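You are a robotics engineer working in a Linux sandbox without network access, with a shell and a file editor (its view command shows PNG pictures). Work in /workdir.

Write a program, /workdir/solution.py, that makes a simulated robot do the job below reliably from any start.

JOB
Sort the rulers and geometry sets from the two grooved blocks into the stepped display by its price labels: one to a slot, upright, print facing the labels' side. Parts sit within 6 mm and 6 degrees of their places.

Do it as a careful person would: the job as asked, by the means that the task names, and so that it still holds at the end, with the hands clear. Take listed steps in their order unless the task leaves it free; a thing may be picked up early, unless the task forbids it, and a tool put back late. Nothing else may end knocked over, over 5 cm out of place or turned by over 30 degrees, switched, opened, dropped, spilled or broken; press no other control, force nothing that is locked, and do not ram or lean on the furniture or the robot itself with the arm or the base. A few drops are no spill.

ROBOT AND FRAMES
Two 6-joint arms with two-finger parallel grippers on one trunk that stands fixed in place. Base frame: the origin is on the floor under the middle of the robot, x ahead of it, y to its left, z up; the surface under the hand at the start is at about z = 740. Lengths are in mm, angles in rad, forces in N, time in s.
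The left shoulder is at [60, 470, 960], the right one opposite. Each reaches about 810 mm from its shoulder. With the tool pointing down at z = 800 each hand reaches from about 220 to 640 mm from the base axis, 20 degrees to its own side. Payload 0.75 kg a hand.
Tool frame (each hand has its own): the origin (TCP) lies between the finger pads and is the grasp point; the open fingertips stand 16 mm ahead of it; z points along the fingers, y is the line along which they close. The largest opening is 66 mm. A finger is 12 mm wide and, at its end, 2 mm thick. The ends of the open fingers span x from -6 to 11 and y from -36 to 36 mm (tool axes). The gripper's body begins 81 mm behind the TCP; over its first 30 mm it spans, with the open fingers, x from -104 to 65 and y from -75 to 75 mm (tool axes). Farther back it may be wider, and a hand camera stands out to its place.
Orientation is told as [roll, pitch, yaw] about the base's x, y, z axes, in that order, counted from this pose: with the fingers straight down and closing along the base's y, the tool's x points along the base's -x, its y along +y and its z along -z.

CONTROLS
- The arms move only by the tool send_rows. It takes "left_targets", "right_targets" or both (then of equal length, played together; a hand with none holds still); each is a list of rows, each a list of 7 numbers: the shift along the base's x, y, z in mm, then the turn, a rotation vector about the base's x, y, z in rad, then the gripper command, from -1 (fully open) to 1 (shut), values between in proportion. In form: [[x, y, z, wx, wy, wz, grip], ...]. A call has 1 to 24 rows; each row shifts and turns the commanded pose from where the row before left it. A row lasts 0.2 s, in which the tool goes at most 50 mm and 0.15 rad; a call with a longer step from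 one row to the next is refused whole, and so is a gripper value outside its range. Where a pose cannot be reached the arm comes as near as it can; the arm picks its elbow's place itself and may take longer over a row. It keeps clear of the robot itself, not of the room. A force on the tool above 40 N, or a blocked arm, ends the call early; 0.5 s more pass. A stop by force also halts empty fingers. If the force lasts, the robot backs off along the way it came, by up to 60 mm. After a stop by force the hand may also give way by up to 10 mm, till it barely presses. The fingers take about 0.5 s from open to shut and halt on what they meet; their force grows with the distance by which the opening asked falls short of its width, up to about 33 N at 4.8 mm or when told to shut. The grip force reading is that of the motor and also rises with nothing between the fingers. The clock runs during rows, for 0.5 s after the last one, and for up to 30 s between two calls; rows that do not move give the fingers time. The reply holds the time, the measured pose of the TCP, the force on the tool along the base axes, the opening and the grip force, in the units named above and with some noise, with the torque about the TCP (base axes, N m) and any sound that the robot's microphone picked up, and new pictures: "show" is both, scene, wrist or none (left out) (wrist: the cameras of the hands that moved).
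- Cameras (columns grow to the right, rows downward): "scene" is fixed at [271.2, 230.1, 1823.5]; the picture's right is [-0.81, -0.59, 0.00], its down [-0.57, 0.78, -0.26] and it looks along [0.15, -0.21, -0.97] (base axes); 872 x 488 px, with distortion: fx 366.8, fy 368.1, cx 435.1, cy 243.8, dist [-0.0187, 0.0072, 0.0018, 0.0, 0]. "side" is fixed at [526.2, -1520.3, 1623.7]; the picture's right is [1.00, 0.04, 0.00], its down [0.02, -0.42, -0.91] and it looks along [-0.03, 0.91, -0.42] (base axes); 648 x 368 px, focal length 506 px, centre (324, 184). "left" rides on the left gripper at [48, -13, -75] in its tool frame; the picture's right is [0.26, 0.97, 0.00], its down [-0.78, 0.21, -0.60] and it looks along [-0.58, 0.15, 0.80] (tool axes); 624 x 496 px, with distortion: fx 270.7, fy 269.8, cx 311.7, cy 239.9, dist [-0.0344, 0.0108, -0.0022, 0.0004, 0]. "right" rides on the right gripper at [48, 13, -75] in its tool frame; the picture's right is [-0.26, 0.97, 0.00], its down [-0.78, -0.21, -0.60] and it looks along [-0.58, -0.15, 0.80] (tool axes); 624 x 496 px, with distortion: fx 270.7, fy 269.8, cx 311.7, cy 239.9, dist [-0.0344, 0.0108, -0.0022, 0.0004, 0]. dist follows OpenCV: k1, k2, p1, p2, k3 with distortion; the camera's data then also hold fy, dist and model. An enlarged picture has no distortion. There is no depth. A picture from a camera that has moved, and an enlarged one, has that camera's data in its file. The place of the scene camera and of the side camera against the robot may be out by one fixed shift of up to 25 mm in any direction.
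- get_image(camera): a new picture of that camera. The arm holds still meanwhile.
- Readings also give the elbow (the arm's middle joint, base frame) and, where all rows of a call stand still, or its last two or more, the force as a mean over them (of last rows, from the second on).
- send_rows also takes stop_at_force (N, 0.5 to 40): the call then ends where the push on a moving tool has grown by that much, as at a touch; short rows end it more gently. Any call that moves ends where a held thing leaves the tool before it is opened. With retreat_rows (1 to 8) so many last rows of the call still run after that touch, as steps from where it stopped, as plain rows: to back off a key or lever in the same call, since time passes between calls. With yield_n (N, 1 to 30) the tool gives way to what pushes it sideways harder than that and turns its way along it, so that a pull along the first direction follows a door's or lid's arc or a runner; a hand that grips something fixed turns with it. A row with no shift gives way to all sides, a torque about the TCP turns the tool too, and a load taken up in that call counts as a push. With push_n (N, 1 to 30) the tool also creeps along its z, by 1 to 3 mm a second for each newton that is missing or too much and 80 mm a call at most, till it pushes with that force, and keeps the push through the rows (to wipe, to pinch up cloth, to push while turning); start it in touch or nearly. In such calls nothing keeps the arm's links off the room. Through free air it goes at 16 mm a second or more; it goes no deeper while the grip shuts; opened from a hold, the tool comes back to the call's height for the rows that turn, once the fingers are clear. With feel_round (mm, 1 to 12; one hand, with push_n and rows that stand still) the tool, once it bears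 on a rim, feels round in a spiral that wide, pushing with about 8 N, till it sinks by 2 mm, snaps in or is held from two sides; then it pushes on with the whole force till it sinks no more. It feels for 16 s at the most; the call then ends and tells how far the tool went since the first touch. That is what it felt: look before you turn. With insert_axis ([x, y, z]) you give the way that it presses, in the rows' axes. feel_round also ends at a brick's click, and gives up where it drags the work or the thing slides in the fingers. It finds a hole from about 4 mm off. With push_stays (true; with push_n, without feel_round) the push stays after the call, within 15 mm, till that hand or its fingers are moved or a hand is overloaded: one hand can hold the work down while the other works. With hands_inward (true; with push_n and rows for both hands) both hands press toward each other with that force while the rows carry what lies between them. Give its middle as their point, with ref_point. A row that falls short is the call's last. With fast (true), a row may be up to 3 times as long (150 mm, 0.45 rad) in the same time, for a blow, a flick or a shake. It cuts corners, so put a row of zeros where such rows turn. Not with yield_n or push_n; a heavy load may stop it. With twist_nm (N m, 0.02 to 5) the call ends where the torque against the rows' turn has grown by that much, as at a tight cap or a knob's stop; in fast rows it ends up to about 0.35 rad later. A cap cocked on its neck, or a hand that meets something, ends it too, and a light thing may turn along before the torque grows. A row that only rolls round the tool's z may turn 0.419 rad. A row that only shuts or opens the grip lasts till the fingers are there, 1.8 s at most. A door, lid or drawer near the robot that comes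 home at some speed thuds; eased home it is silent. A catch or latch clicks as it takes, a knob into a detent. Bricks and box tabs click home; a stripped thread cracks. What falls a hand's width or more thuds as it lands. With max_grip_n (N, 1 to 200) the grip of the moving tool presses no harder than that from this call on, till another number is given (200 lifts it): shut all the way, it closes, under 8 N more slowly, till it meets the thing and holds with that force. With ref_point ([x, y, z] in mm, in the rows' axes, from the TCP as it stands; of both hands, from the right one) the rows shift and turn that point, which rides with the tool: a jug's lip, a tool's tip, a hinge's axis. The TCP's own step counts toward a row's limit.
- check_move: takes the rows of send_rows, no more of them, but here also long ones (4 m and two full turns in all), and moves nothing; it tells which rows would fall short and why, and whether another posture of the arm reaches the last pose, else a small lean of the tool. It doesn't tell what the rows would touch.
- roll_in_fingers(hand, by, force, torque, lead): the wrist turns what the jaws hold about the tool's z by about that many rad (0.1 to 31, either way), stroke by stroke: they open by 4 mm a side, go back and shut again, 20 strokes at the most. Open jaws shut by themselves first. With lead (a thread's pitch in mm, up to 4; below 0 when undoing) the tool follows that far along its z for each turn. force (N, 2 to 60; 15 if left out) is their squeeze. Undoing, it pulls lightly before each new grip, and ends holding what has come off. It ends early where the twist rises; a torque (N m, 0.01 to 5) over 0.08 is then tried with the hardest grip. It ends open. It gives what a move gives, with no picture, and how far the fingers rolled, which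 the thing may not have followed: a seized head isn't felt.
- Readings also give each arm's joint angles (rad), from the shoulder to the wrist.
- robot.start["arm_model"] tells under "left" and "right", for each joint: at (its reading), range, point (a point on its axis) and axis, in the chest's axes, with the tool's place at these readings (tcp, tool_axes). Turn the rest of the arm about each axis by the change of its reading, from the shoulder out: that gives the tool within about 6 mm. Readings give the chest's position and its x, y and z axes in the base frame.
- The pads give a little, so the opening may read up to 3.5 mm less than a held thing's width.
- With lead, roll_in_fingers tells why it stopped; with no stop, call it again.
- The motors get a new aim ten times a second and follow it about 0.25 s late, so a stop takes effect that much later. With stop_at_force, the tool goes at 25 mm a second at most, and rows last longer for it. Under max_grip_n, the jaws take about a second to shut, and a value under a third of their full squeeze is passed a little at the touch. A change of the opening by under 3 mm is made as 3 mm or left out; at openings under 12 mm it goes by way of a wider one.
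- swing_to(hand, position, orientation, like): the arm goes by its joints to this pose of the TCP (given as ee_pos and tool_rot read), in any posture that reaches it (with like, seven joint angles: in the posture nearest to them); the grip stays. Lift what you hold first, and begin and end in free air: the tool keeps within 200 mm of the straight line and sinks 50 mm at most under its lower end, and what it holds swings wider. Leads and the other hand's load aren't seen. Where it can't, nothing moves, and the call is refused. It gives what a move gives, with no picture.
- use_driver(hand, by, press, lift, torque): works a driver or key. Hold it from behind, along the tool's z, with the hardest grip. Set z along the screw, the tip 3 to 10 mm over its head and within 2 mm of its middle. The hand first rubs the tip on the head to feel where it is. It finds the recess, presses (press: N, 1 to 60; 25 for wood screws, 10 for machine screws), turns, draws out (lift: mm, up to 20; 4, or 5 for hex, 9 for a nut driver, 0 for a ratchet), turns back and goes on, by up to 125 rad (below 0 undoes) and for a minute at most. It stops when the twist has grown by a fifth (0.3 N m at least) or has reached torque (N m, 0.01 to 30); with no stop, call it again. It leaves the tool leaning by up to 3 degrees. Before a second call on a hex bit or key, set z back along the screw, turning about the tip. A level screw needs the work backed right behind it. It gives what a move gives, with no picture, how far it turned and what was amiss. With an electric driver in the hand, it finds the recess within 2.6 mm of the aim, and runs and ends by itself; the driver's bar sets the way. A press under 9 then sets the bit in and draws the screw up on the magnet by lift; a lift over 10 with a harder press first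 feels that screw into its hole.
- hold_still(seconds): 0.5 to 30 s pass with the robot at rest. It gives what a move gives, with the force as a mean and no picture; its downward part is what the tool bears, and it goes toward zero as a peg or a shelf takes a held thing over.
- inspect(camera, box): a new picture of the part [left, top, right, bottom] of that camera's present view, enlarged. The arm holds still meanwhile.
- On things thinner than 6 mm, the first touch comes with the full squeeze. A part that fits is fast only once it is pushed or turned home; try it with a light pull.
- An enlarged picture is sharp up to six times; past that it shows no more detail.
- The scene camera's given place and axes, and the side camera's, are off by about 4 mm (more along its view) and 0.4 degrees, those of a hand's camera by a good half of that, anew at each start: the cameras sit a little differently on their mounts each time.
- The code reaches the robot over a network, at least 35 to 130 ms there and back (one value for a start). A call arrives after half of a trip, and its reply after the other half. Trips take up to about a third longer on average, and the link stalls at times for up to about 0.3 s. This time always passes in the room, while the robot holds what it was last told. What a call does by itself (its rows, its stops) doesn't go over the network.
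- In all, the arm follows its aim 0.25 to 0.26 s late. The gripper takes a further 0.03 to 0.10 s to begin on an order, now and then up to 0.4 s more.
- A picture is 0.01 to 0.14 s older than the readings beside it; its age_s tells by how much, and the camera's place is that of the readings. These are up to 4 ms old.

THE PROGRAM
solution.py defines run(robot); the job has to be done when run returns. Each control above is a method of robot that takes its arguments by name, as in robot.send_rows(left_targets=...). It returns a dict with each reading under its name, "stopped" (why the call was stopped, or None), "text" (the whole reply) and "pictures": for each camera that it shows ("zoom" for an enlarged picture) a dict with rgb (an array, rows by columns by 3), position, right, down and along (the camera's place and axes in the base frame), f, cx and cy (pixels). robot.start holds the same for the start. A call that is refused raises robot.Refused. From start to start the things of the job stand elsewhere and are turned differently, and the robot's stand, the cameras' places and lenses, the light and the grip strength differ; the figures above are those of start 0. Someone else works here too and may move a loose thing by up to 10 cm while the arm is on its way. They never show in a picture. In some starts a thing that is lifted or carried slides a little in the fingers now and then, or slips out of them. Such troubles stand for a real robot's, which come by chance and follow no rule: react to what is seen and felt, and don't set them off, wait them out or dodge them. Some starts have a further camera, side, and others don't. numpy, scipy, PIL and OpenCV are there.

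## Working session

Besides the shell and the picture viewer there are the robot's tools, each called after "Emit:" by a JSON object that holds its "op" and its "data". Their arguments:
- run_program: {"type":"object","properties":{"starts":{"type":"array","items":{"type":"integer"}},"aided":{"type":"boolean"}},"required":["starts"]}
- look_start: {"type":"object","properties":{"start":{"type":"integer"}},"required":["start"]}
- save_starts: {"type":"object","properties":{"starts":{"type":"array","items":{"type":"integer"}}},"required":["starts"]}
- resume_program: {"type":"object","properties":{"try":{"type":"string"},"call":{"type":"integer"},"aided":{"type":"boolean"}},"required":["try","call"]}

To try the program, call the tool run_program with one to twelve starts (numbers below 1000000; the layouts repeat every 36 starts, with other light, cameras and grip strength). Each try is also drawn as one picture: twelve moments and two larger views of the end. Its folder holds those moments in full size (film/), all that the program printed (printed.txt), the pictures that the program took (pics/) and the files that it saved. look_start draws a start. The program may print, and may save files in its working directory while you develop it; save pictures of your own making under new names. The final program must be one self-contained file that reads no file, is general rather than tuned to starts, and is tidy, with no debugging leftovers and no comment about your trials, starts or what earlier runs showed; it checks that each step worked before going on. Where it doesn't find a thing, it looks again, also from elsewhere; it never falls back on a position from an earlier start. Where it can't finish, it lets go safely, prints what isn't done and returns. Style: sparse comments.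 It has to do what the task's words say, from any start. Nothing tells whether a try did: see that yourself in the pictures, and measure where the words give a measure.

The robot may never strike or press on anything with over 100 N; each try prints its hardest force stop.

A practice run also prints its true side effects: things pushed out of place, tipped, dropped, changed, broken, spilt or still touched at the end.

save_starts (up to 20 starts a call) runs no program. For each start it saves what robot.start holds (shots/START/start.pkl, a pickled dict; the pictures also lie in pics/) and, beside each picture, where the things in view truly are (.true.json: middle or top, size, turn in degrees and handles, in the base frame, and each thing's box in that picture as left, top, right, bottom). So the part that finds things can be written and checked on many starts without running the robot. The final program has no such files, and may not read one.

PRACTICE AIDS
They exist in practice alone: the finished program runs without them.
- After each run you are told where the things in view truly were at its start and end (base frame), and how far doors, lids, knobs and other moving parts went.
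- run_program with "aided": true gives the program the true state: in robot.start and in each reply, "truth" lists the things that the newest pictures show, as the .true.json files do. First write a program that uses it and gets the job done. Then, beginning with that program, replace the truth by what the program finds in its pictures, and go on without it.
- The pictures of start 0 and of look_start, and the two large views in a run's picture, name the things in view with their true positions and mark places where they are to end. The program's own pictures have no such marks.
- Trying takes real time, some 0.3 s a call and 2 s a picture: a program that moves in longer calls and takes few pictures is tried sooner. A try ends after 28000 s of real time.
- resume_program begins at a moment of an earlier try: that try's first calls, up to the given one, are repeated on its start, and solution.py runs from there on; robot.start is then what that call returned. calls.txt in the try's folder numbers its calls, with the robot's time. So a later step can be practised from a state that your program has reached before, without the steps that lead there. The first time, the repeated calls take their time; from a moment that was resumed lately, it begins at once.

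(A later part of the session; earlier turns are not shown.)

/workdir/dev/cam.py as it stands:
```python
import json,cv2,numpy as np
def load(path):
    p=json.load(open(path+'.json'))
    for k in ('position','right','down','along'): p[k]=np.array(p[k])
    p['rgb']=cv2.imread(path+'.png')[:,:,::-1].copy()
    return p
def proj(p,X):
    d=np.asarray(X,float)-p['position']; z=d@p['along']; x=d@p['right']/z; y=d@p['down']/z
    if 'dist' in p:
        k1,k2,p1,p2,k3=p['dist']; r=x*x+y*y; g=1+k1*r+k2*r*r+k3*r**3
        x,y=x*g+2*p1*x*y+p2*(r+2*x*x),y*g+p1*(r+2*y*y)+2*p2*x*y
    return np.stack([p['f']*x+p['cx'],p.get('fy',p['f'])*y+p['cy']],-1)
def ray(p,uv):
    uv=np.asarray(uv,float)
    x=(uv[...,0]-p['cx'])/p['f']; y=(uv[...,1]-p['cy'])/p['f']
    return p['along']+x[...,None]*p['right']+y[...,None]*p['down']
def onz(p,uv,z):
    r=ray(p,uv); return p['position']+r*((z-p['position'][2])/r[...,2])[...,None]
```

```bash
cd /workdir; cat dev/p7_look.py dev/p8_job.py; echo ------; cat dev/lib.py; echo -----; cat dev/stub_job.txt; cat dev/ed.py
```

```text
# ---------------------------------------------------------------- looking


def shape_of(thing):
    return thing.split()[-1]


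def corners(T, half):
    return apply(T, np.array(list(itertools.product((-1, 1), repeat=3))) * half)


class Eyes:
    """Takes pictures and keeps the world's things and the calibration up to date with them."""

    def __init__(self, world):
        self.world, self.robot, self.calibration = world, world.robot, world.calibration
        self.lenses = {name: View(world.robot.start['pictures'][name]) for name in ('scene', *HANDS)}

    def imagined(self, camera, T=None):
        """The view of a camera without a picture; of a hand's camera also with the tool at T."""
        world, view = self.world, copy.copy(self.lenses[camera])
        bodies = [world.body(hand, T if hand == camera else None, bare=True) for hand in HANDS]
        if camera in HANDS:
            q = world.arms[camera].q if T is None else self.calibration.readings_for(camera, T)
            view.given = forward(camera, q) @ CAMERA_MOUNT[camera]
        view.T = self.calibration.camera(camera, view.given)
        view.balls = tuple(np.concatenate(part) for part in zip(*bodies))
        return view

    def photograph(self, camera, points=None):
        """A picture, enlarged on these points where that pays."""
        whole = self.imagined(camera)
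        low, high = np.zeros(2), whole.size
        if points is not None:
            pixels = whole.project(points)
            size = whole.size * np.clip(((np.ptp(pixels, axis=0) + 12) / whole.size).max(), 1 / 5, 1)
            low = np.clip((pixels.min(0) + pixels.max(0) - size) / 2, 0, whole.size - size)
            high = low + size
        if high[0] - low[0] > 0.85 * whole.size[0]:
            picture = self.robot.get_image(camera=camera)['pictures'][camera]
        else:
            picture = self.robot.inspect(camera=camera, box=[int(v) for v in (*low, *high)])['pictures']['zoom']
        view = View(picture, whole.balls)
        view.camera, view.T = camera, self.calibration.camera(camera, view.given)
        return view

    def match(self, view, thing):
        """Finds a thing in a view near where it is expected, and learns from that."""
        view.T = self.calibration.camera(view.camera, view.given)
        doubt, T = self.calibration.doubt(view.camera, view.given, thing), self.world.frame(thing)
        covariance = locate_camera(view, shape_of(thing), T, np.clip(3 * doubt, 6, 50), self.world.screens())
        seen = inverse(T) @ view.T
        matched = covariance is not None and self.calibration.update(view.camera, view.given, thing, seen, covariance)
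        view.T = self.world.frame(thing) @ seen if matched else self.calibration.camera(view.camera, view.given)
        log('match', view.camera, thing, matched, round(doubt, 1), getattr(view, 'share', None), round(getattr(self.calibration, 'surprise', 0)))
        return matched

    def observe(self, camera, thing, whole=False):
        T = self.world.frame(thing)
        margin = min(3 * self.calibration.doubt(camera, self.imagined(camera).given, thing), 60)
        T, half = self.world.bound(thing) if whole else box(T, 45 * UP, np.r_[np.abs(footprint(shape_of(thing), np.eye(4))[0, :2]), 45])
        view = self.photograph(camera, corners(T, half + margin))
        return view if self.match(view, thing) else None

    def viewpoints(self, hand, target, distances, elevations, count=1500):
        """Free tool poses from which the hand's camera shows the target, and how far the arm is from them."""
        rng = self.world.rng
        around, up = rng.uniform(0, 2 * np.pi, count), rng.uniform(*elevations, count)
        ways = np.c_[np.cos(up) * np.cos(around), np.cos(up) * np.sin(around), np.sin(up)]
        T = looking(hand, target + ways * rng.uniform(*distances, (count, 1)), target,
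                    rng.normal(size=count) * 1.2, rng.uniform(0.15, 0.45, count))
        q, ok = posture(hand, T)
        ok &= strain(q) < 0.6
        ok[ok] = self.world.space(hand).clearance(q[ok]) > 38
        return T[ok], np.linalg.norm((q[ok] - self.world.arms[hand].posture) * LEVER, axis=1)

    def edge_count(self, view, thing):
        return len(visible_edges(view, shape_of(thing), self.world.frame(thing), self.world.screens())[0])

    def go_to_best(self, hand, poses, scores):
        return any(self.world.try_go(hand, poses[k]) for k in np.argsort(-np.array(scores))[:4])

    def map_table(self):
        world = self.world
        for hand, arm in world.arms.items():
            if arm.T[2, 3] < 1095:
                rise = shifted(arm.T, np.linspace(0, 1105 - arm.T[2, 3], 12)[:, None] * UP)
                arm.follow(posture(hand, rise)[0])
        for hand in HANDS:
            world.park(hand)
        view = self.photograph('scene')
        display, blocks = search_display(view, 15.0), search_blocks(view, 15.0)
        if display is None or len(blocks) < 2:
            raise Trouble('the display and the two blocks were not found')
        for thing, T in zip(THINGS, [display] + sorted(blocks[:2], key=lambda T: -T[1, 3])):
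            self.calibration.put(thing, T, 20)
        for thing in THINGS:
            self.observe('scene', thing)
        world.sign = sign_box(search_sign(view, display), display)
        world.left_wall = max(600, world.frame('left block')[1, 3] + 235)

    def calibrate(self, hand):
        """Looks at the display from postures in which the arm is least well known."""
        for k in range(8):
            poses, travel = self.viewpoints(hand, self.world.frame('display')[:3, 3] + 75 * UP, (230, 460), (0.45, 1.45))
            views = [self.imagined(hand, T) for T in poses[:60]]
            doubt = np.array([self.calibration.doubt(hand, v.given, 'display') for v in views])
            counts = np.array([self.edge_count(v, 'display') for v in views])
            log('calibrate', hand, len(poses), doubt.max().round(1))
            if doubt.max() < 1.6:
                return
            score = np.log(np.minimum(doubt, 10)) + np.minimum(counts, 300) / 150 - travel[:60] / 1500
            if self.go_to_best(hand, poses, score):
                self.observe(hand, 'display')

    def block_views(self, hand, thing, count, taken):
        """Pictures of a block from sides as far apart as can be had."""
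        views, frame = [], self.world.frame(thing)
        target = frame[:3, 3] + 135 * UP
        outline = corners(*self.world.bound(thing))
        for _ in range(count):
            poses, travel = self.viewpoints(hand, target, (300, 650), (0.05, 0.95), 4000)
            sights = unit((poses @ CAMERA_MOUNT[hand])[:, :3, 3] - target)
            apart = np.min([np.full(len(poses), 0.7)] + [np.linalg.norm(sights - s, axis=1) for s in taken], 0)
            scores = 3 * apart + 2 * np.minimum(np.abs(sights @ frame[:3, 1]), 0.75) - travel / 3000
            best = np.argsort(-scores)[:40]
            shown = [self.imagined(hand, T).sees(outline, self.world.room()[-1:]).mean() for T in poses[best]]
            if self.go_to_best(hand, poses[best], scores[best] + 3 * np.array(shown)):
                view = self.photograph(hand, outline)
                self.match(view, thing)
                views.append(view)
                taken.append(unit(view.eye - target))
        return views

    def face(self, hand, item, taken=(), heights=(0.0, 1.0), side=0):
        """Brings a hand's camera before an item's face, away from the sights already taken."""
        world, T = self.world, self.world.pose(item)
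        width, _, height = SIZES[item.kind]
        points = apply(T, [[x * width / 2, 0, z * height] for x in (-1, 0, 1) for z in np.linspace(*heights, 8)])
        middle = points.mean(0)
        poses, travel = self.viewpoints(hand, middle, (190, 560), (-0.3, 1.2), 5000)
        sights = (poses @ CAMERA_MOUNT[hand])[:, :3, 3] - middle
        far, sights = np.linalg.norm(sights, axis=1), unit(sights)
        apart = np.min([np.full(len(poses), 0.5)] + [np.linalg.norm(sights - s, axis=1) for s in taken], 0)
        frontal = np.abs(sights @ T[:3, 1]) if not side else side * sights @ T[:3, 1]
        scores = 4 * np.minimum(frontal, 0.85) + 3 * apart - travel / 2500 - far / 1000
        best = np.argsort(-scores)[:60]
        boxes = world.screens(item) + world.fixed_boxes()[7:]
        shown = np.array([self.imagined(hand, T).sees(points, boxes).mean() for T in poses[best]])
        if self.go_to_best(hand, poses[best], scores[best] + 5 * shown):
            sight = unit(self.imagined(hand).eye - middle)
            log('face', hand, len(poses), round(sight @ T[:3, 1], 2), round(self.imagined(hand).sees(points, boxes).mean(), 2))
            return sight

    def portrait(self, camera, item, heights=(0.0, 1.0), margin=12.0):
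        width, _, height = SIZES[item.kind]
        low, high = np.array(heights) * height + [-margin, margin]
        return self.photograph(camera, apply(self.world.pose(item), [[s * (width / 2 + margin), 0, z]
                                                                     for s in (-1, 1) for z in (low, high)]))
# ---------------------------------------------------------------- the job

HOVER = 28.0
PLAY = np.array([2.8, 2.3])


class Job:
    def __init__(self, robot):
        self.world = World(robot)
        self.eyes = Eyes(self.world)
        self.plan = None

    def grip(self, arm, item):
        arm.open_to(0)
        log('grip', arm.hand, item.kind, arm.opening)
        if arm.opening > 6 or (arm.opening < 0.8 and item.kind != 'violet ruler'):
            raise Trouble(f'the {item.kind} is not between the fingers')
        self.world.hand_to(item, arm.hand)
        # The pads centre the item and square it up.
        pad = apply(inverse(item.local), PAD) * [1, 0, 1]
        normal = item.local[:3, 1] * np.sign(item.local[1, 1])
        R = turn(np.cross(normal, [0, 1, 0])) @ item.local[:3, :3]
        item.local = pose(PAD - R @ pad, R)

    def pick(self, item, hold):
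        world, (hand, g), block = self.world, HOLDS[hold], item.holder
        arm, standing = world.arms[hand], world.pose(item)
        at = standing @ GRASPS[item.kind][g]
        arm.open_to(PICK_OPENING)
        world.go(hand, backed(at), [at])
        arm.glide(backed(at, 30))
        if self.eyes.edge_count(self.eyes.imagined(hand), block) > 70:
            self.eyes.observe(hand, block)
            standing = world.pose(item)
            at = standing @ GRASPS[item.kind][g]
        log('arrived', arm.glide(at, 11))
        self.grip(arm, item)
        straight = upright(standing) @ inverse(item.local)
        arm.glide(shifted(straight, 8 * UP), 8, 3)
        arm.glide(shifted(straight, LIFT * UP), 13, 3)
        self.world.calibration.loosen(block, 0.7)

    def station(self, item, holds):
        """The handiest place in free air for an item under one hold, or two."""
        stations, costs = STATIONS[item.kind], self.plan.stations[item.kind][holds].sum(0)
        hands = [HOLDS[hold][0] for hold in holds]
        qs = [posture(hand, stations @ GRASPS[item.kind][g])[0] for hand, g in (HOLDS[hold] for hold in holds)]
        for hand, q in zip(hands, qs):
            costs = costs + np.linalg.norm((q - self.world.arms[hand].posture) * LEVER, axis=1) / 3000
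        costs = costs + 0.3 * (1 - stations[:, 2, 2])
        if len(holds) == 1:
            toward = unit(shoulder(OTHER[hands[0]]) + [250, 0, 200] - apply(stations, 100 * UP))
            costs = costs - 0.5 * np.abs((toward * stations[:, :3, 1]).sum(1))
        for k in np.argsort(costs)[:np.isfinite(costs).sum()]:
            bodies = [arm_balls(hand, q[k], body_balls(hand)) for hand, q in zip(hands, qs)]
            if len(holds) == 1 or ball_gaps(*bodies[0], bodies[1][0][0], bodies[1][1])[0] > 20:
                return stations[k]
        raise Trouble('there is no free place for the item')

    def show(self, item, holds):
        world, eyes, hand = self.world, self.eyes, item.holder
        world.go(hand, self.station(item, holds) @ inverse(item.local))
        for side in (-1, 1):
            if eyes.face(OTHER[hand], item, side=side) is not None:
                eyes.portrait(OTHER[hand], item)
                dev_truth(world, item)
                if dev_first(item.kind, side):
                    eyes.portrait(OTHER[hand], item, (0, 0.5), 5)
                    eyes.portrait(OTHER[hand], item, (0.5, 1), 5)

    def hand_over(self, item, old, new):
        world, (giving, _), (taking, g) = self.world, HOLDS[old], HOLDS[new]
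        giver, taker = world.arms[giving], world.arms[taking]
        taker.open_to(PASS_OPENING)
        at = world.pose(item) @ GRASPS[item.kind][g]
        if not world.try_go(taking, backed(at, BACK_OFF + 15)):
            raise Trouble(f'the {taking} arm has no free way')
        taker.glide(backed(at, 40))
        log('arrived', taker.glide(at, 14, 1.0))
        self.grip(taker, item)
        giver.open_to(PASS_OPENING)
        giver.glide(backed(giver.T, BACK_OFF + 15), 20, 6)

    def foot(self, item, slot):
        """Where an item's foot is, from the mouth of a slot."""
        return (inverse(self.world.frame('display')) @ self.world.pose(item))[:3, 3] - slot_mouth(slot)

    def over(self, item, slot, height, aside=(0, 0)):
        """The tool's pose with the item's foot at this height over the mouth of a slot."""
        return self.world.frame('display') @ pose(slot_mouth(slot) + [*aside, height]) @ inverse(item.local)

    def lower(self, item, slot, aside):
        """Lowers an item into a slot; tells whether it went in. If not, it ends over the slot again."""
        arm, pressed = self.world.arms[item.holder], 0.0
        for _ in range(25):
            height = self.foot(item, slot)[2]
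            log('foot', self.foot(item, slot), round(pressed, 1))
            if height < 4.5 - SLOT_DEPTH or pressed > 7:
                break
            step = min(9 if height < -12 else 6, height + SLOT_DEPTH - 2.5)
            gain = 0 if -4 < height < 5 else 0.5
            arm.step_to(between(shifted(arm.T, -step * UP), self.over(item, slot, height - step, aside), [gain])[0])
            lost = step - height + self.foot(item, slot)[2]
            pressed = pressed + lost if lost > 0.4 * step and height < 10 else 0.0
        missed = self.foot(item, slot)
        if pressed:
            arm.shift(pressed * UP)
        if missed[2] < 12 - SLOT_DEPTH:
            return None
        arm.glide(shifted(arm.T, (6 - missed[2]) * UP), 10, 4)
        arm.glide(self.over(item, slot, HOVER), 12, 3)
        return missed[:2]

    def place(self, item, slot):
        world, eyes, hand = self.world, self.eyes, item.holder
        arm, watcher = world.arms[hand], OTHER[hand]
        world.go(hand, self.over(item, slot, HOVER), [self.over(item, slot, -SLOT_DEPTH)])
        if eyes.face(watcher, item, heights=(0, 0.8)) is not None:
            eyes.observe(watcher, 'display')
            eyes.portrait(watcher, item)
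            dev_truth(world, item)
        errors = grid(6, 0.5, *np.eye(3)[:2])[:, :2]
        belief = np.exp(-0.5 * (errors ** 2).sum(1) / 1.5 ** 2)

        def fits(aside):
            return (1 / (1 + np.exp((np.abs(aside[..., None, :] - errors) - PLAY) / 0.4))).prod(-1)

        for _ in range(7):
            aside = errors[(fits(errors) @ belief).argmax()]
            arm.glide(self.over(item, slot, HOVER - 4, aside), 8, 3)
            missed = self.lower(item, slot, aside)
            if missed is None:
                break
            log('MISSED', missed, aside)
            belief *= 1.02 - fits(missed)
        else:
            raise Trouble(f'the {item.kind} does not go into its slot')
        eyes.portrait(watcher, item)
        arm.open_to(RELEASE_OPENING)
        item.holder, item.local, item.slot = 'display', seat(slot), slot
        arm.glide(backed(arm.T), 14, 4)
        world.calibration.loosen('display', 0.7)
        eyes.observe(watcher, 'display', whole=True)

    def run(self, limit=14):
        world, eyes = self.world, self.eyes
        eyes.map_table()
        for thing in THINGS[1:]:
            eyes.observe('scene', thing, whole=True)
        taken = {thing: [] for thing in THINGS}
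        for hand in HANDS:
            eyes.calibrate(hand)
            eyes.block_views(hand, hand + ' block', 6, taken[hand + ' block'])
            eyes.block_views(hand, OTHER[hand] + ' block', 2, taken[OTHER[hand] + ' block'])
            world.park(hand)
        for name in THINGS[1:]:
            world.items += known_items(name, np.sin(yaw_of(world.frame(name))) > 0)
        world.unexplored = []
        plan = self.plan = Plan(world)
        for i, j in plan.order()[0][:limit]:
            item, slot, costs = plan.sites[i], plan.sites[j], plan.costs(plan.present())
            holds = plan.chain(item.kind, costs[i], costs[j])
            log('MOVE', item.kind, i, slot, [gname(h) for h in holds])
            self.pick(item, holds[0])
            if len(holds) == 1:
                self.show(item, holds)
            for old, new in zip(holds, holds[1:]):
                self.show(item, [old, new])
                self.hand_over(item, old, new)
            self.place(item, slot)
        for hand in HANDS:
            world.park(hand)
------
import glob,os,json,pickle,time,sys
_src=''.join(open(f).read() for f in sorted(glob.glob('/workdir/dev/p[0-9]_*.py')))
open('/tmp/all_src.py','w').write(_src)
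exec(compile(_src,'/tmp/all_src.py','exec'))
from m import mosaic
from cam import load
np.set_printoptions(suppress=True,precision=2,linewidth=160)
def truth(s): return json.load(open(f'/workdir/shots/{s}/pics/000_scene.true.json'))['things']
def true_display(s):
    D=[t for t in truth(s) if t['name']=='stepped display'][0]; return on_table(*D['centre'][:2],np.radians(D['yaw']))
def true_blocks(s):
    from fitblock import blockpose
    return [on_table(*c,y) for c,y in (blockpose(s,1),blockpose(s,-1))]
def true_item(x):
    R=about(2,np.radians(x['yaw']))@about(0,np.radians(x['tilt']-90))
    return pose(np.array(x['centre'])-R[:,2]*SIZES[x['name']][2]/2,R)
def true_items(s): return [(x['name'],true_item(x)) for x in truth(s) if x['name'] in SIZES]
ARR={'left block':[('l',20.5,3,1),('s',50.3,2,1),('v',-60,3,1),('l',-54.5,2,-1),('s',-49.8,0,1),('v',45.2,0,-1),('g',30,1,1)],
     'right block':[('l',-61.3,3,1),('s',-55,2,1),('l',55.2,2,1),('s',50,0,-1),('v',-40,0,1),('g',34.7,3,1),('g',-25,1,-1)]}
KN={k[0]:k for k in SIZES}
def known_items(name,flip=False):
    out=[]
    for k,x,g,f in ARR[name]:
        lean=np.radians(2.4 if k=='g' else 4.6); R=about(0,-lean)@about(2,0 if f>0 else np.pi)
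        T=pose([x,GROOVE_Y[g]-(1.0 if k=='g' else 1.5),9],R)
        out.append(Item(KN[k],name,pose(R=about(2,np.pi))@T if flip else T))
    return out
class Dummy:
    def __init__(s,n): s.start=pickle.load(open(f'/workdir/shots/{n}/start.pkl','rb'))
def true_world(n,robot=None):
    w=World(robot or Dummy(n)); C=w.calibration
    for name,T in zip(THINGS,[true_display(n)]+true_blocks(n)): C.put(name,T,1)
    w.items=known_items('left block')+known_items('right block'); w.unexplored=[]
    w.sign=sign_box(pickle.load(open('/workdir/dev/signs.pkl','rb'))[n],w.frame('display')); w.left_wall=max(600,w.frame('left block')[1,3]+235)
    return w
def gname(k):
    h,g=HOLDS[k]; G=GRASPS['long ruler'][g]; return f"{h[0].upper()}{np.degrees(np.arctan2(-G[0,2],-G[2,2])):.0f}/{(G[:3,:3]@PAD+G[:3,3])[2]-236:.0f}{'f' if g%2 else ''}"
LOG={'f':None,'rec':None}
def log(*a):
    if LOG['f'] is None: return
    r=LOG['rec']
    with np.printoptions(precision=1): print(r.n if r else '',*a,file=LOG['f'],flush=True)
def begin(robot):
    from rec import Rec
    r=Rec(robot); LOG.update(f=open('log.txt','w'),rec=r); return r
# dev: record every view with the state of the world
VIEWS=[]
def state(w): return dict(things={n:w.frame(n) for n in THINGS},tools={h:w.frame(h) for h in HANDS},items=[(i.kind,i.holder,w.pose(i),i.slot) for i in w.items],fixed=w.fixed_boxes() if w.sign is not None else [])
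def dump(kind,view,w,**k):
    if LOG['f'] is None: return
    with open('views.pkl','ab') as f: pickle.dump(dict(what=kind,n=LOG['rec'].n,pic=LOG.get('pic',-1),camera=view.camera,T=view.T,given=view.given,balls=view.balls,**state(w),**k),f)
if 'Eyes' in globals():
    _ph,_ma=Eyes.photograph,Eyes.match
    def _photograph(s,*a,**k):
        v=_ph(s,*a,**k); LOG['pic']=v.pic=LOG.get('pic',-1)+1; dump('photo',v,s.world,caller=sys._getframe(1).f_code.co_name+'/'+sys._getframe(2).f_code.co_name); return v
    def _match(s,v,thing,*a,**k):
        r=_ma(s,v,thing,*a,**k); dump('match',v,s.world,thing=thing,ok=r,of=v.pic); return r
    Eyes.photograph,Eyes.match=_photograph,_match
def picture(f):
    j=json.load(open(f[:-4]+'.json')); j=j.get('camera',j) if isinstance(j.get('camera'),dict) else j
    return j
def pic_files(folder): return sorted(glob.glob(folder+'/pics/*.png'),key=lambda f:int(os.path.basename(f).split('_')[0]))
def run_pics(folder): return [f[:-4] for f in pic_files(folder) if not os.path.basename(f).startswith('000_')]
class Replay:
    class Refused(Exception): pass
    def __init__(s,folder):
        from rec import calls
        s.C=calls(folder); s.k=0; s.P=run_pics(folder); s.start=dict(s.C[0][3],pictures={c:load(f'{folder}/pics/000_{c}') for c in ('scene','left','right')})
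    def __getattr__(s,name):
        def g(**kw):
            s.k+=1
            if s.k>=len(s.C): raise EOFError
            n,nm,k,r,dt,note=s.C[s.k]; assert nm==name,(s.k,nm,name); r=dict(r)
            if name in('get_image','inspect'): r['pictures']={'zoom' if name=='inspect' else kw['camera']:load(s.P.pop(0))}
            return r
        return g
def views(folder):
    """dumped records; each with its View (.T as estimated)"""
    f=open(folder+'/views.pkl','rb'); P=run_pics(folder); out=[]
    while True:
        try: d=pickle.load(f)
        except Exception: break
        if d['what']=='photo': d['file']=P[d['pic']]; d['ok']=None; out.append(d)
        elif d['what']=='match': out[d['of']].update({k:v for k,v in d.items() if k not in('what','n','pic')})
    return out
def view_of(d):
    v=View(load(d['file']),d['balls']); v.T=d['T']; v.camera=d['camera']; return v
_FIRST={}
def dev_first(*k):
    _FIRST[k]=_FIRST.get(k,0)+1; return _FIRST[k]<=1
def dev_truth(w,item):
    t=getattr(LOG['rec'],'truth',None)
    if not t: return
    t=t['things'] if isinstance(t,dict) else t
    c=apply(w.pose(item),[0,0,SIZES[item.kind][2]/2]); k=[x for x in t if x['name']==item.kind]
    if k:
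        x=min(k,key=lambda x:np.linalg.norm(c-x['centre'])); log('truth',item.kind,(np.array(x['centre'])-c)@w.pose(item)[:3,:3],x['yaw'],x['tilt'],{a:b for a,b in x.items() if a not in('name','centre','size','yaw','tilt','box')})
-----
import sys,traceback; sys.path.insert(0,'/workdir/dev')
from lib import *
def run(robot):
    job=Job(begin(robot))
    try: job.run(LIMIT)
    except Exception as e: log(traceback.format_exc()); print(repr(e))
LIMIT=5
def sub(f,a,b,n=1):
    s=open(f).read(); assert a in s,(f,a[:60]); assert n==0 or s.count(a)==1,(f,a[:60],s.count(a)); open(f,'w').write(s.replace(a,b))
def cut(f,a,b,new=''):
    s=open(f).read(); i=s.index(a); j=s.index(b,i) if b else len(s); open(f,'w').write(s[:i]+new+s[j:])
```

```bash
cd /workdir; cat dev/mock.py; cat dev/t13.py; cat dev/t24.py; cat dev/t25.py; cat dev/rec.py
```

```text
# kinematic stand-in with joint offsets and dead bands; vision is replaced by the truth plus noise
import lib
from lib import *
class Mock:
    class Refused(Exception): pass
    def __init__(s,n):
        s.n=n; s.start=pickle.load(open(f'/workdir/shots/{n}/start.pkl','rb')); s.t=0; s.rng=np.random.default_rng(n); s.pics=0; s.calls=0
        s.q={h:np.delete(s.start[h+'_joint angles'],2) for h in HANDS}; s.cmd={h:forward(h,s.q[h]) for h in HANDS}
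        s.off={h:s.rng.normal(size=6)*[.015,.004,.004,.035,.02,.035] for h in HANDS}; s.open={h:66. for h in HANDS}
        s.things=dict(zip(THINGS,[true_display(n)]+true_blocks(n))); s.cam_err=pose(s.rng.normal(size=3)*8,turn(s.rng.normal(size=3)*.005))
    def reply(s):
        r=dict(s.start,time_s=s.t,pictures={},stopped=None)
        for h in HANDS:
            T=forward(h,s.q[h]); r[h+'_ee_pos']=list(T[:3,3]); r[h+'_tool_rot']=list(Rotation.from_matrix(T[:3,:3]@TOOL_DOWN).as_euler('xyz'))
            r[h+'_joint angles']=list(np.insert(s.q[h],2,0)); r[h+'_opening']=s.open[h]
            tau=.8-120*(posture(h,s.cmd[h])[0]-s.q[h])[1]+s.rng.normal()*.3
            d=np.cross(about(2,-SIDE[h]*s.q[h][0])[:,1],(links(h,s.q[h])[1]-shoulder(h))/1000); r[h+'_force']=list(tau*d/(d@d))
        return r
    def send_rows(s,**kw):
        s.calls+=1
        for h in HANDS:
            assert len(kw.get(h+'_targets',[]))<=24
            for r in kw.get(h+'_targets',[]):
                assert np.linalg.norm(r[:3])<=50 and np.linalg.norm(r[3:6])<=.15 and abs(r[6])<=1
                s.cmd[h]=pose(s.cmd[h][:3,3]+r[:3],turn(r[3:6])@s.cmd[h][:3,:3]); s.t+=.2
                qc=posture(h,s.cmd[h])[0]
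                if stretch(h,s.cmd[h])>605.8: s.cmd[h]=forward(h,qc)
                s.q[h]=np.clip(s.q[h],qc-DEAD_BAND*1.05,qc+DEAD_BAND*1.05); s.open[h]=max(1.7,33*(1-r[6]))
        s.t+=.65; return s.reply()
    def get_image(s,camera):
        s.pics+=1; s.t+=1.6; p=dict(s.start['pictures'][camera])
        if camera in HANDS:
            T=forward(camera,s.q[camera])@CAMERA_MOUNT[camera]; p.update(position=T[:3,3],right=T[:3,0],down=T[:3,1],along=T[:3,2])
        return dict(pictures={camera:p})
    def inspect(s,camera,box): return dict(pictures={'zoom':s.get_image(camera)['pictures'][camera]})
    def true_camera(s,view):
        return forward(view.camera,s.q[view.camera]+s.off[view.camera])@CAMERA_MOUNT[view.camera] if view.camera in HANDS else view.given@s.cam_err
def patch(m):
    def locate_camera(view,shape,T,reach=30,boxes=()):
        if len(visible_edges(view,shape,T,boxes)[0])<40: return None
        true=min((X for k,X in m.things.items() if shape in k),key=lambda X:gap(X,T)[0])
        if shape=='block' and gap(true,T)[1]>2: true=true@pose(R=about(2,np.pi))
        view.T=nudged(T@inverse(true)@m.true_camera(view),m.rng.normal(size=6)*[.2,.2,.2,5e-4,5e-4,5e-4]); return np.diag([.1]*3+[3e-4]*3)**2
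    lib.locate_camera=locate_camera
    lib.search_display=lambda v,lift=1: shifted(m.things['display'],[5,3,0]); lib.search_blocks=lambda v,lift=1:[m.things[k] for k in THINGS[1:]]
if __name__=='__main__':
    import traceback; os.makedirs('/tmp/mk',exist_ok=True); os.chdir('/tmp/mk')
    for n in sys.argv[1:]:
        m=Mock(int(n)); patch(m); t=time.time(); job=Job(begin(m))
        try: job.run()
        except Trouble as e: print(n,'TROUBLE',e,[f.name for f in traceback.extract_tb(e.__traceback__)])
        print(n,'placed',sum(i.slot is not None for i in job.world.items),'sim',round(m.t),'calls',m.calls,'pics',m.pics,'cpu',round(time.time()-t),flush=True); os.system(f'cp log.txt log{n}.txt')
from lib import *
for s in map(int,sys.argv[1:]) if sys.argv[1:] else range(26):
    w=true_world(s); t=time.time(); P=Plan(w); t1=time.time(); moves,cost=P.order(); t2=time.time()
    pres=P.present(); out=[]
    for i,j in moves:
        c=P.costs(pres); ch=P.chain(P.kinds[i],c[i],c[j]); pres[[i,j]]=False,True
        out.append(f"{P.kinds[i][0]}{P.sites[j][1]}"+''.join(HOLDS[k][0][0].upper() for k in ch))
    c=P.costs(np.zeros(28,bool))
    print(s,len(moves),round(cost),f'{t1-t:.1f} {t2-t1:.1f}',' '.join(out),'| none:',[(P.kinds[k][0],k) for k in range(28) if np.isinf(c[k].min())])
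from lib import *
def block_data(f):
    V=views(f); s=int(f.split('start')[1])%36; end=[d for d in V if d['items']]
    out=[]
    for name in THINGS[1:]:
        vs=[]
        for d in V:
            if d.get('thing')==name and d['ok'] and not d['items'] and ('block_views' in d['caller'] or d['caller']=='observe/run'):
                v=view_of(d); v.T=inverse(d['things'][name])@d['T']; vs.append(v); flip=np.sin(yaw_of(d['things'][name]))>0
        out.append((name,vs,known_items(name,flip)))
    return out
if __name__=='__main__':
    R=[]
    for f in sorted(glob.glob('/workdir/runs/015_*')):
        if f.endswith(('t18','t7')): continue
        for name,vs,K in block_data(f):
            t=time.time(); S={}
            for kind in SIZES:
                for g in range(4):
                    for lean in (-1,1):
                        r=[groove_scores(v,np.eye(4),kind,g,lean) for v in vs]; S[kind,g,lean]=np.array([a for a,_ in r]),r[0][1]
            R.append((f,name,[v.eye for v in vs],K,S)); print(f[-8:],name,len(vs),round(time.time()-t),flush=True)
    pickle.dump(R,open('/tmp/blk.pkl','wb'))
from lib import *
R=pickle.load(open('/tmp/blk.pkl','rb'))
for f,name,eyes,K,S in R:
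    true=[]; txt=[]
    for it in K:
        g=int(np.argmin(np.abs(np.array(GROOVE_Y)-it.local[1,3]))); lean=int(np.sign(it.local[1,2])); face=int(it.local[1,1]<0)
        s,xs=S[it.kind,g,lean]; m=s.mean(0); near=np.abs(xs-it.local[0,3])<4; k=np.where(near,m[face],-9).argmax()
        true.append((g,it.local[0,3],SIZES[it.kind][0])); txt.append(f"{it.kind[0]} {m[face,k]*100:.0f}/{m[1-face][near].max()*100:.0f}/{S[it.kind,g,-lean][0].mean(0).max(0)[np.abs(xs-it.local[0,3])<15].max()*100:.0f} {xs[k]-it.local[0,3]:+.1f}")
    ghost={}
    for (kind,g,lean),(s,xs) in S.items():
        free=np.ones(len(xs),bool)
        for a,x,w in true:
            if a==g: free&=np.abs(xs-x)>(w+SIZES[kind][0])/2-2
        if free.any(): ghost[kind[0]]=max(ghost.get(kind[0],0),round(s.mean(0).max(0)[free].max()*100))
    print(f[-2:],name[0],' | '.join(txt),list(ghost.values()))
# dev only: logs every call and reply (without pictures)
import pickle,time
class Rec:
    def __init__(s,robot):
        s._r=robot; s.start=robot.start; s.Refused=robot.Refused; s._f=open('calls.pkl','wb'); s.n=0; s.truth=None; s.note=''
        s._put('start',{},robot.start,0)
    def _put(s,name,kw,r,dt):
        d={k:v for k,v in r.items() if k not in('pictures','text')}
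        pickle.dump((s.n,name,kw,d,dt,s.note),s._f); s._f.flush()
    def __getattr__(s,name):
        f=getattr(s._r,name)
        def g(**kw):
            t=time.time(); r=f(**kw); s.n+=1; s.truth=r.get("truth") or s.truth; s._put(name,kw,r,time.time()-t); return r
        return g
def calls(folder):
    f=open(folder+'/calls.pkl','rb'); out=[]
    while True:
        try: out.append(pickle.load(f))
        except Exception: return out
```

View /workdir/start0/pics/000_scene.png

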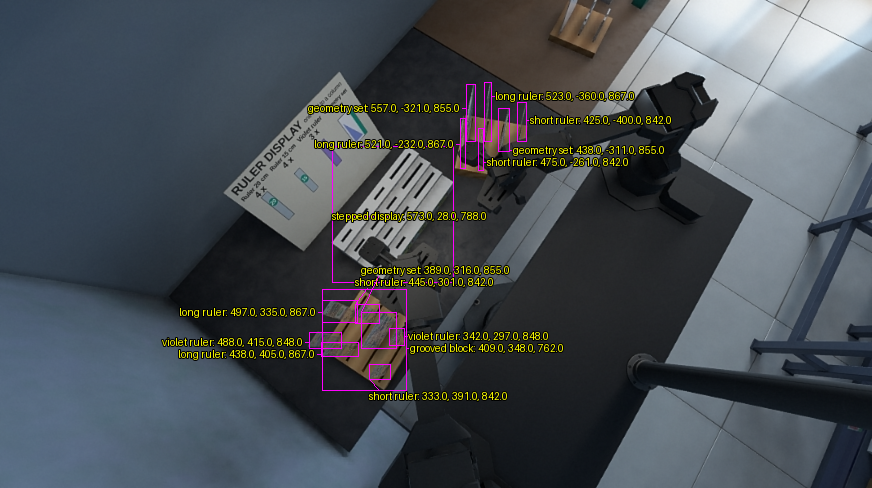

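```bash
cd /workdir; ls runs; ls runs/015_start4 runs/015_start4/film; head -c 1500 shots/0/pics/000_scene.true.json; cat dev/ov.py; cat dev/t20.py; cat dev/t14.py
```

```text
003_start10
004_start10
005_start0
005_start12
005_start3
005_start5
006_start10
007_start10
008_start10
009_start10
009_start12
009_start5
010_start10
010_start12
010_start5
011_start10
011_start12
011_start5
012_start10
013_start10
013_start13
014_start10
015_start12
015_start16
015_start17
015_start18
015_start20
015_start4
015_start46
015_start49
015_start5
015_start7
runs/015_start4:
calls.pkl
calls.txt
film
film.png
log.txt
pics
printed.txt
solution.py
views.pkl

runs/015_start4/film:
00_0s.png
01_43s.png
02_68s.png
03_115s.png
04_178s.png
05_253s.png
06_321s.png
07_448s.png
08_616s.png
09_803s.png
10_891s.png
11_1041s.png
{"time_s": 0.0, "things": [{"name": "stepped display", "centre": [573.0, 28.0, 788.0], "size": [360.0, 168.0, 97.0], "yaw": -88.0, "tilt": 0, "foot_top_z": [740.0, 837.0], "box": [332, 146, 453, 282]}, {"name": "long ruler", "centre": [521.0, -232.0, 867.0], "size": [38.0, 236.0, 3.0], "yaw": -65.0, "tilt": 85, "foot_top_z": [749.0, 984.0], "box": [460, 118, 465, 168]}, {"name": "short ruler", "centre": [475.0, -261.0, 842.0], "size": [36.0, 186.0, 3.0], "yaw": -65.0, "tilt": 85, "foot_top_z": [749.0, 935.0], "box": [478, 128, 483, 170]}, {"name": "long ruler", "centre": [523.0, -360.0, 867.0], "size": [38.0, 236.0, 3.0], "yaw": -65.0, "tilt": 85, "foot_top_z": [749.0, 984.0], "box": [484, 82, 491, 141]}, {"name": "short ruler", "centre": [425.0, -400.0, 842.0], "size": [36.0, 186.0, 3.0], "yaw": 115.0, "tilt": 95, "foot_top_z": [749.0, 935.0], "box": [517, 102, 526, 141]}, {"name": "violet ruler", "centre": [387.0, -318.0, 848.0], "size": [40.0, 198.0, 3.0], "yaw": -65.0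, "tilt": 85, "foot_top_z": [749.0, 947.0]}, {"name": "geometry set", "centre": [557.0, -321.0, 855.0], "size": [94.0, 212.0, 4.0], "yaw": -65.0, "tilt": 88, "foot_top_z": [749.0, 961.0], "box": [466, 84, 475, 141]}, {"name": "long ruler", "centre": [497.0, 335.0, 867.0], "size": [38.0, 236.0, 3.0], "yaw": -85.0, "tilt": 85, "foot_top_z": [749.0, 984.0], "box": [322, 300, 357, 322]}, {"name": "short ruler", "centre": [445.0, 301.0, 842.0], "size": [36.0, 186.0, 3.0], "yaw": -85.0, "tilt": 85, "foot_top_z": [7from lib import *
def overlay(d,which=None,scale=1):
    v=view_of(d); im=np.ascontiguousarray(np.clip(v.rgb[...,::-1]*1.2,0,255).astype(np.uint8))
    for kind,holder,T,slot in d['items']:
        if which is None and holder not in HANDS: continue
        w,_,h=SIZES[kind]; p=v.project(apply(T,[[-w/2,0,0],[w/2,0,0],[w/2,0,h],[-w/2,0,h]]))
        for q in p: cv2.circle(im,tuple(int(x) for x in q),3,(0,0,255),1)
        for a,b in zip(p,np.roll(p,1,0)):
            for f in np.linspace(0,1,14): q=a+(b-a)*f; cv2.circle(im,tuple(int(x) for x in q),1,(0,255,255),-1)
    for s in SLOTS:
        m=slot_mouth(s); l,w=COLUMNS[s[0]][1:]
        for q in v.project(apply(d['things']['display'],m+[[-l,-w,0],[l,-w,0],[l,w,0],[-l,w,0]])): cv2.circle(im,tuple(int(x) for x in q),1,(0,255,0),-1)
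    cv2.putText(im,f"{d['n']} {d['camera']} {d['caller']}",(2,14),0,.5,(0,255,255)); return im
def sheet(ims,cols=3,w=624):
    ims=[cv2.resize(i,(w,w*496//624)) for i in ims]; ims+=[0*ims[0]]*(-len(ims)%cols)
    cv2.imwrite('/workdir/v/a.png',np.vstack([np.hstack(ims[k:k+cols]) for k in range(0,len(ims),cols)]))
if __name__=='__main__':
    ims=[]
    for a in sys.argv[1:]:
        f,ns=a.split(':'); V=views('/workdir/runs/'+f)
        for n in ns.split(','): ims.append(overlay(min(V,key=lambda d:abs(d['n']-int(n)))))
    sheet(ims,min(3,len(ims)))
from at2 import *
H=held_views(sorted(glob.glob('/workdir/runs/015_*'))+sorted(glob.glob('/workdir/runs/013_*')),('portrait/show','portrait/place','place/run'))
out=[]; t=time.time()
for h in H:
    if abs(h['s'])<.4: continue
    v=view_of(h); holder=[i[1] for i in h['items'] if i[1] in HANDS][0]; piv=apply(inverse(h['P'])@h['tools'][holder],PAD)*[1,0,1]
    T,sc=fit_print(v,h['kind'],h['P'],piv); T2,sc2=fit_print(v,h['kind'],turned_over(h['P']),piv*[-1,1,1])
    E=inverse(h['P'])@T; h.update(fit=T,sc=sc,sc2=sc2,piv=piv,d=np.r_[(apply(E,piv)-piv)[[0,2]],np.degrees(turn_vector(E[:3,:3])[1]),E[0,3]]); out.append(h)
print(len(out),time.time()-t); pickle.dump(out,open('/tmp/held.pkl','wb'))
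from lib import *
def nm(P,k): return (P.kinds[k][0]+(str(P.sites[k][1]) if k>=14 else f'#{k}')) if k<28 else 'fixed'
def gname(k):
    h,g=HOLDS[k]; G=GRASPS['long ruler'][g]; return f"{h[0].upper()}{np.degrees(np.arctan2(-G[0,2],-G[2,2])):.0f}/{(G[:3,:3]@PAD+G[:3,3])[2]-236:.0f}{'f' if g%2 else ''}"
if __name__=='__main__':
  for s in map(int,sys.argv[1:]):
    w=true_world(s); P=Plan(w); moves,cost=P.order(); pres=P.present()
    for i,j in moves: pres[[i,j]]=False,True
    print(s,'left out at start',P.slots_left_out(np.zeros(14,bool)))
    c=P.costs(pres)
    for k in [k for k in range(28) if pres[k]==(k<14)]:
        cl=np.where(np.r_[pres,True],P.clear[k],99); ok=np.flatnonzero(np.isfinite(P.strain[k])); ok=ok[np.argsort(-cl[ok].min(1))][:5]
        print('  ',nm(P,k),c[k].min().round(1),[f"{gname(a)} {cl[a].min():.0f} {nm(P,cl[a].argmin())}" for a in ok])
```

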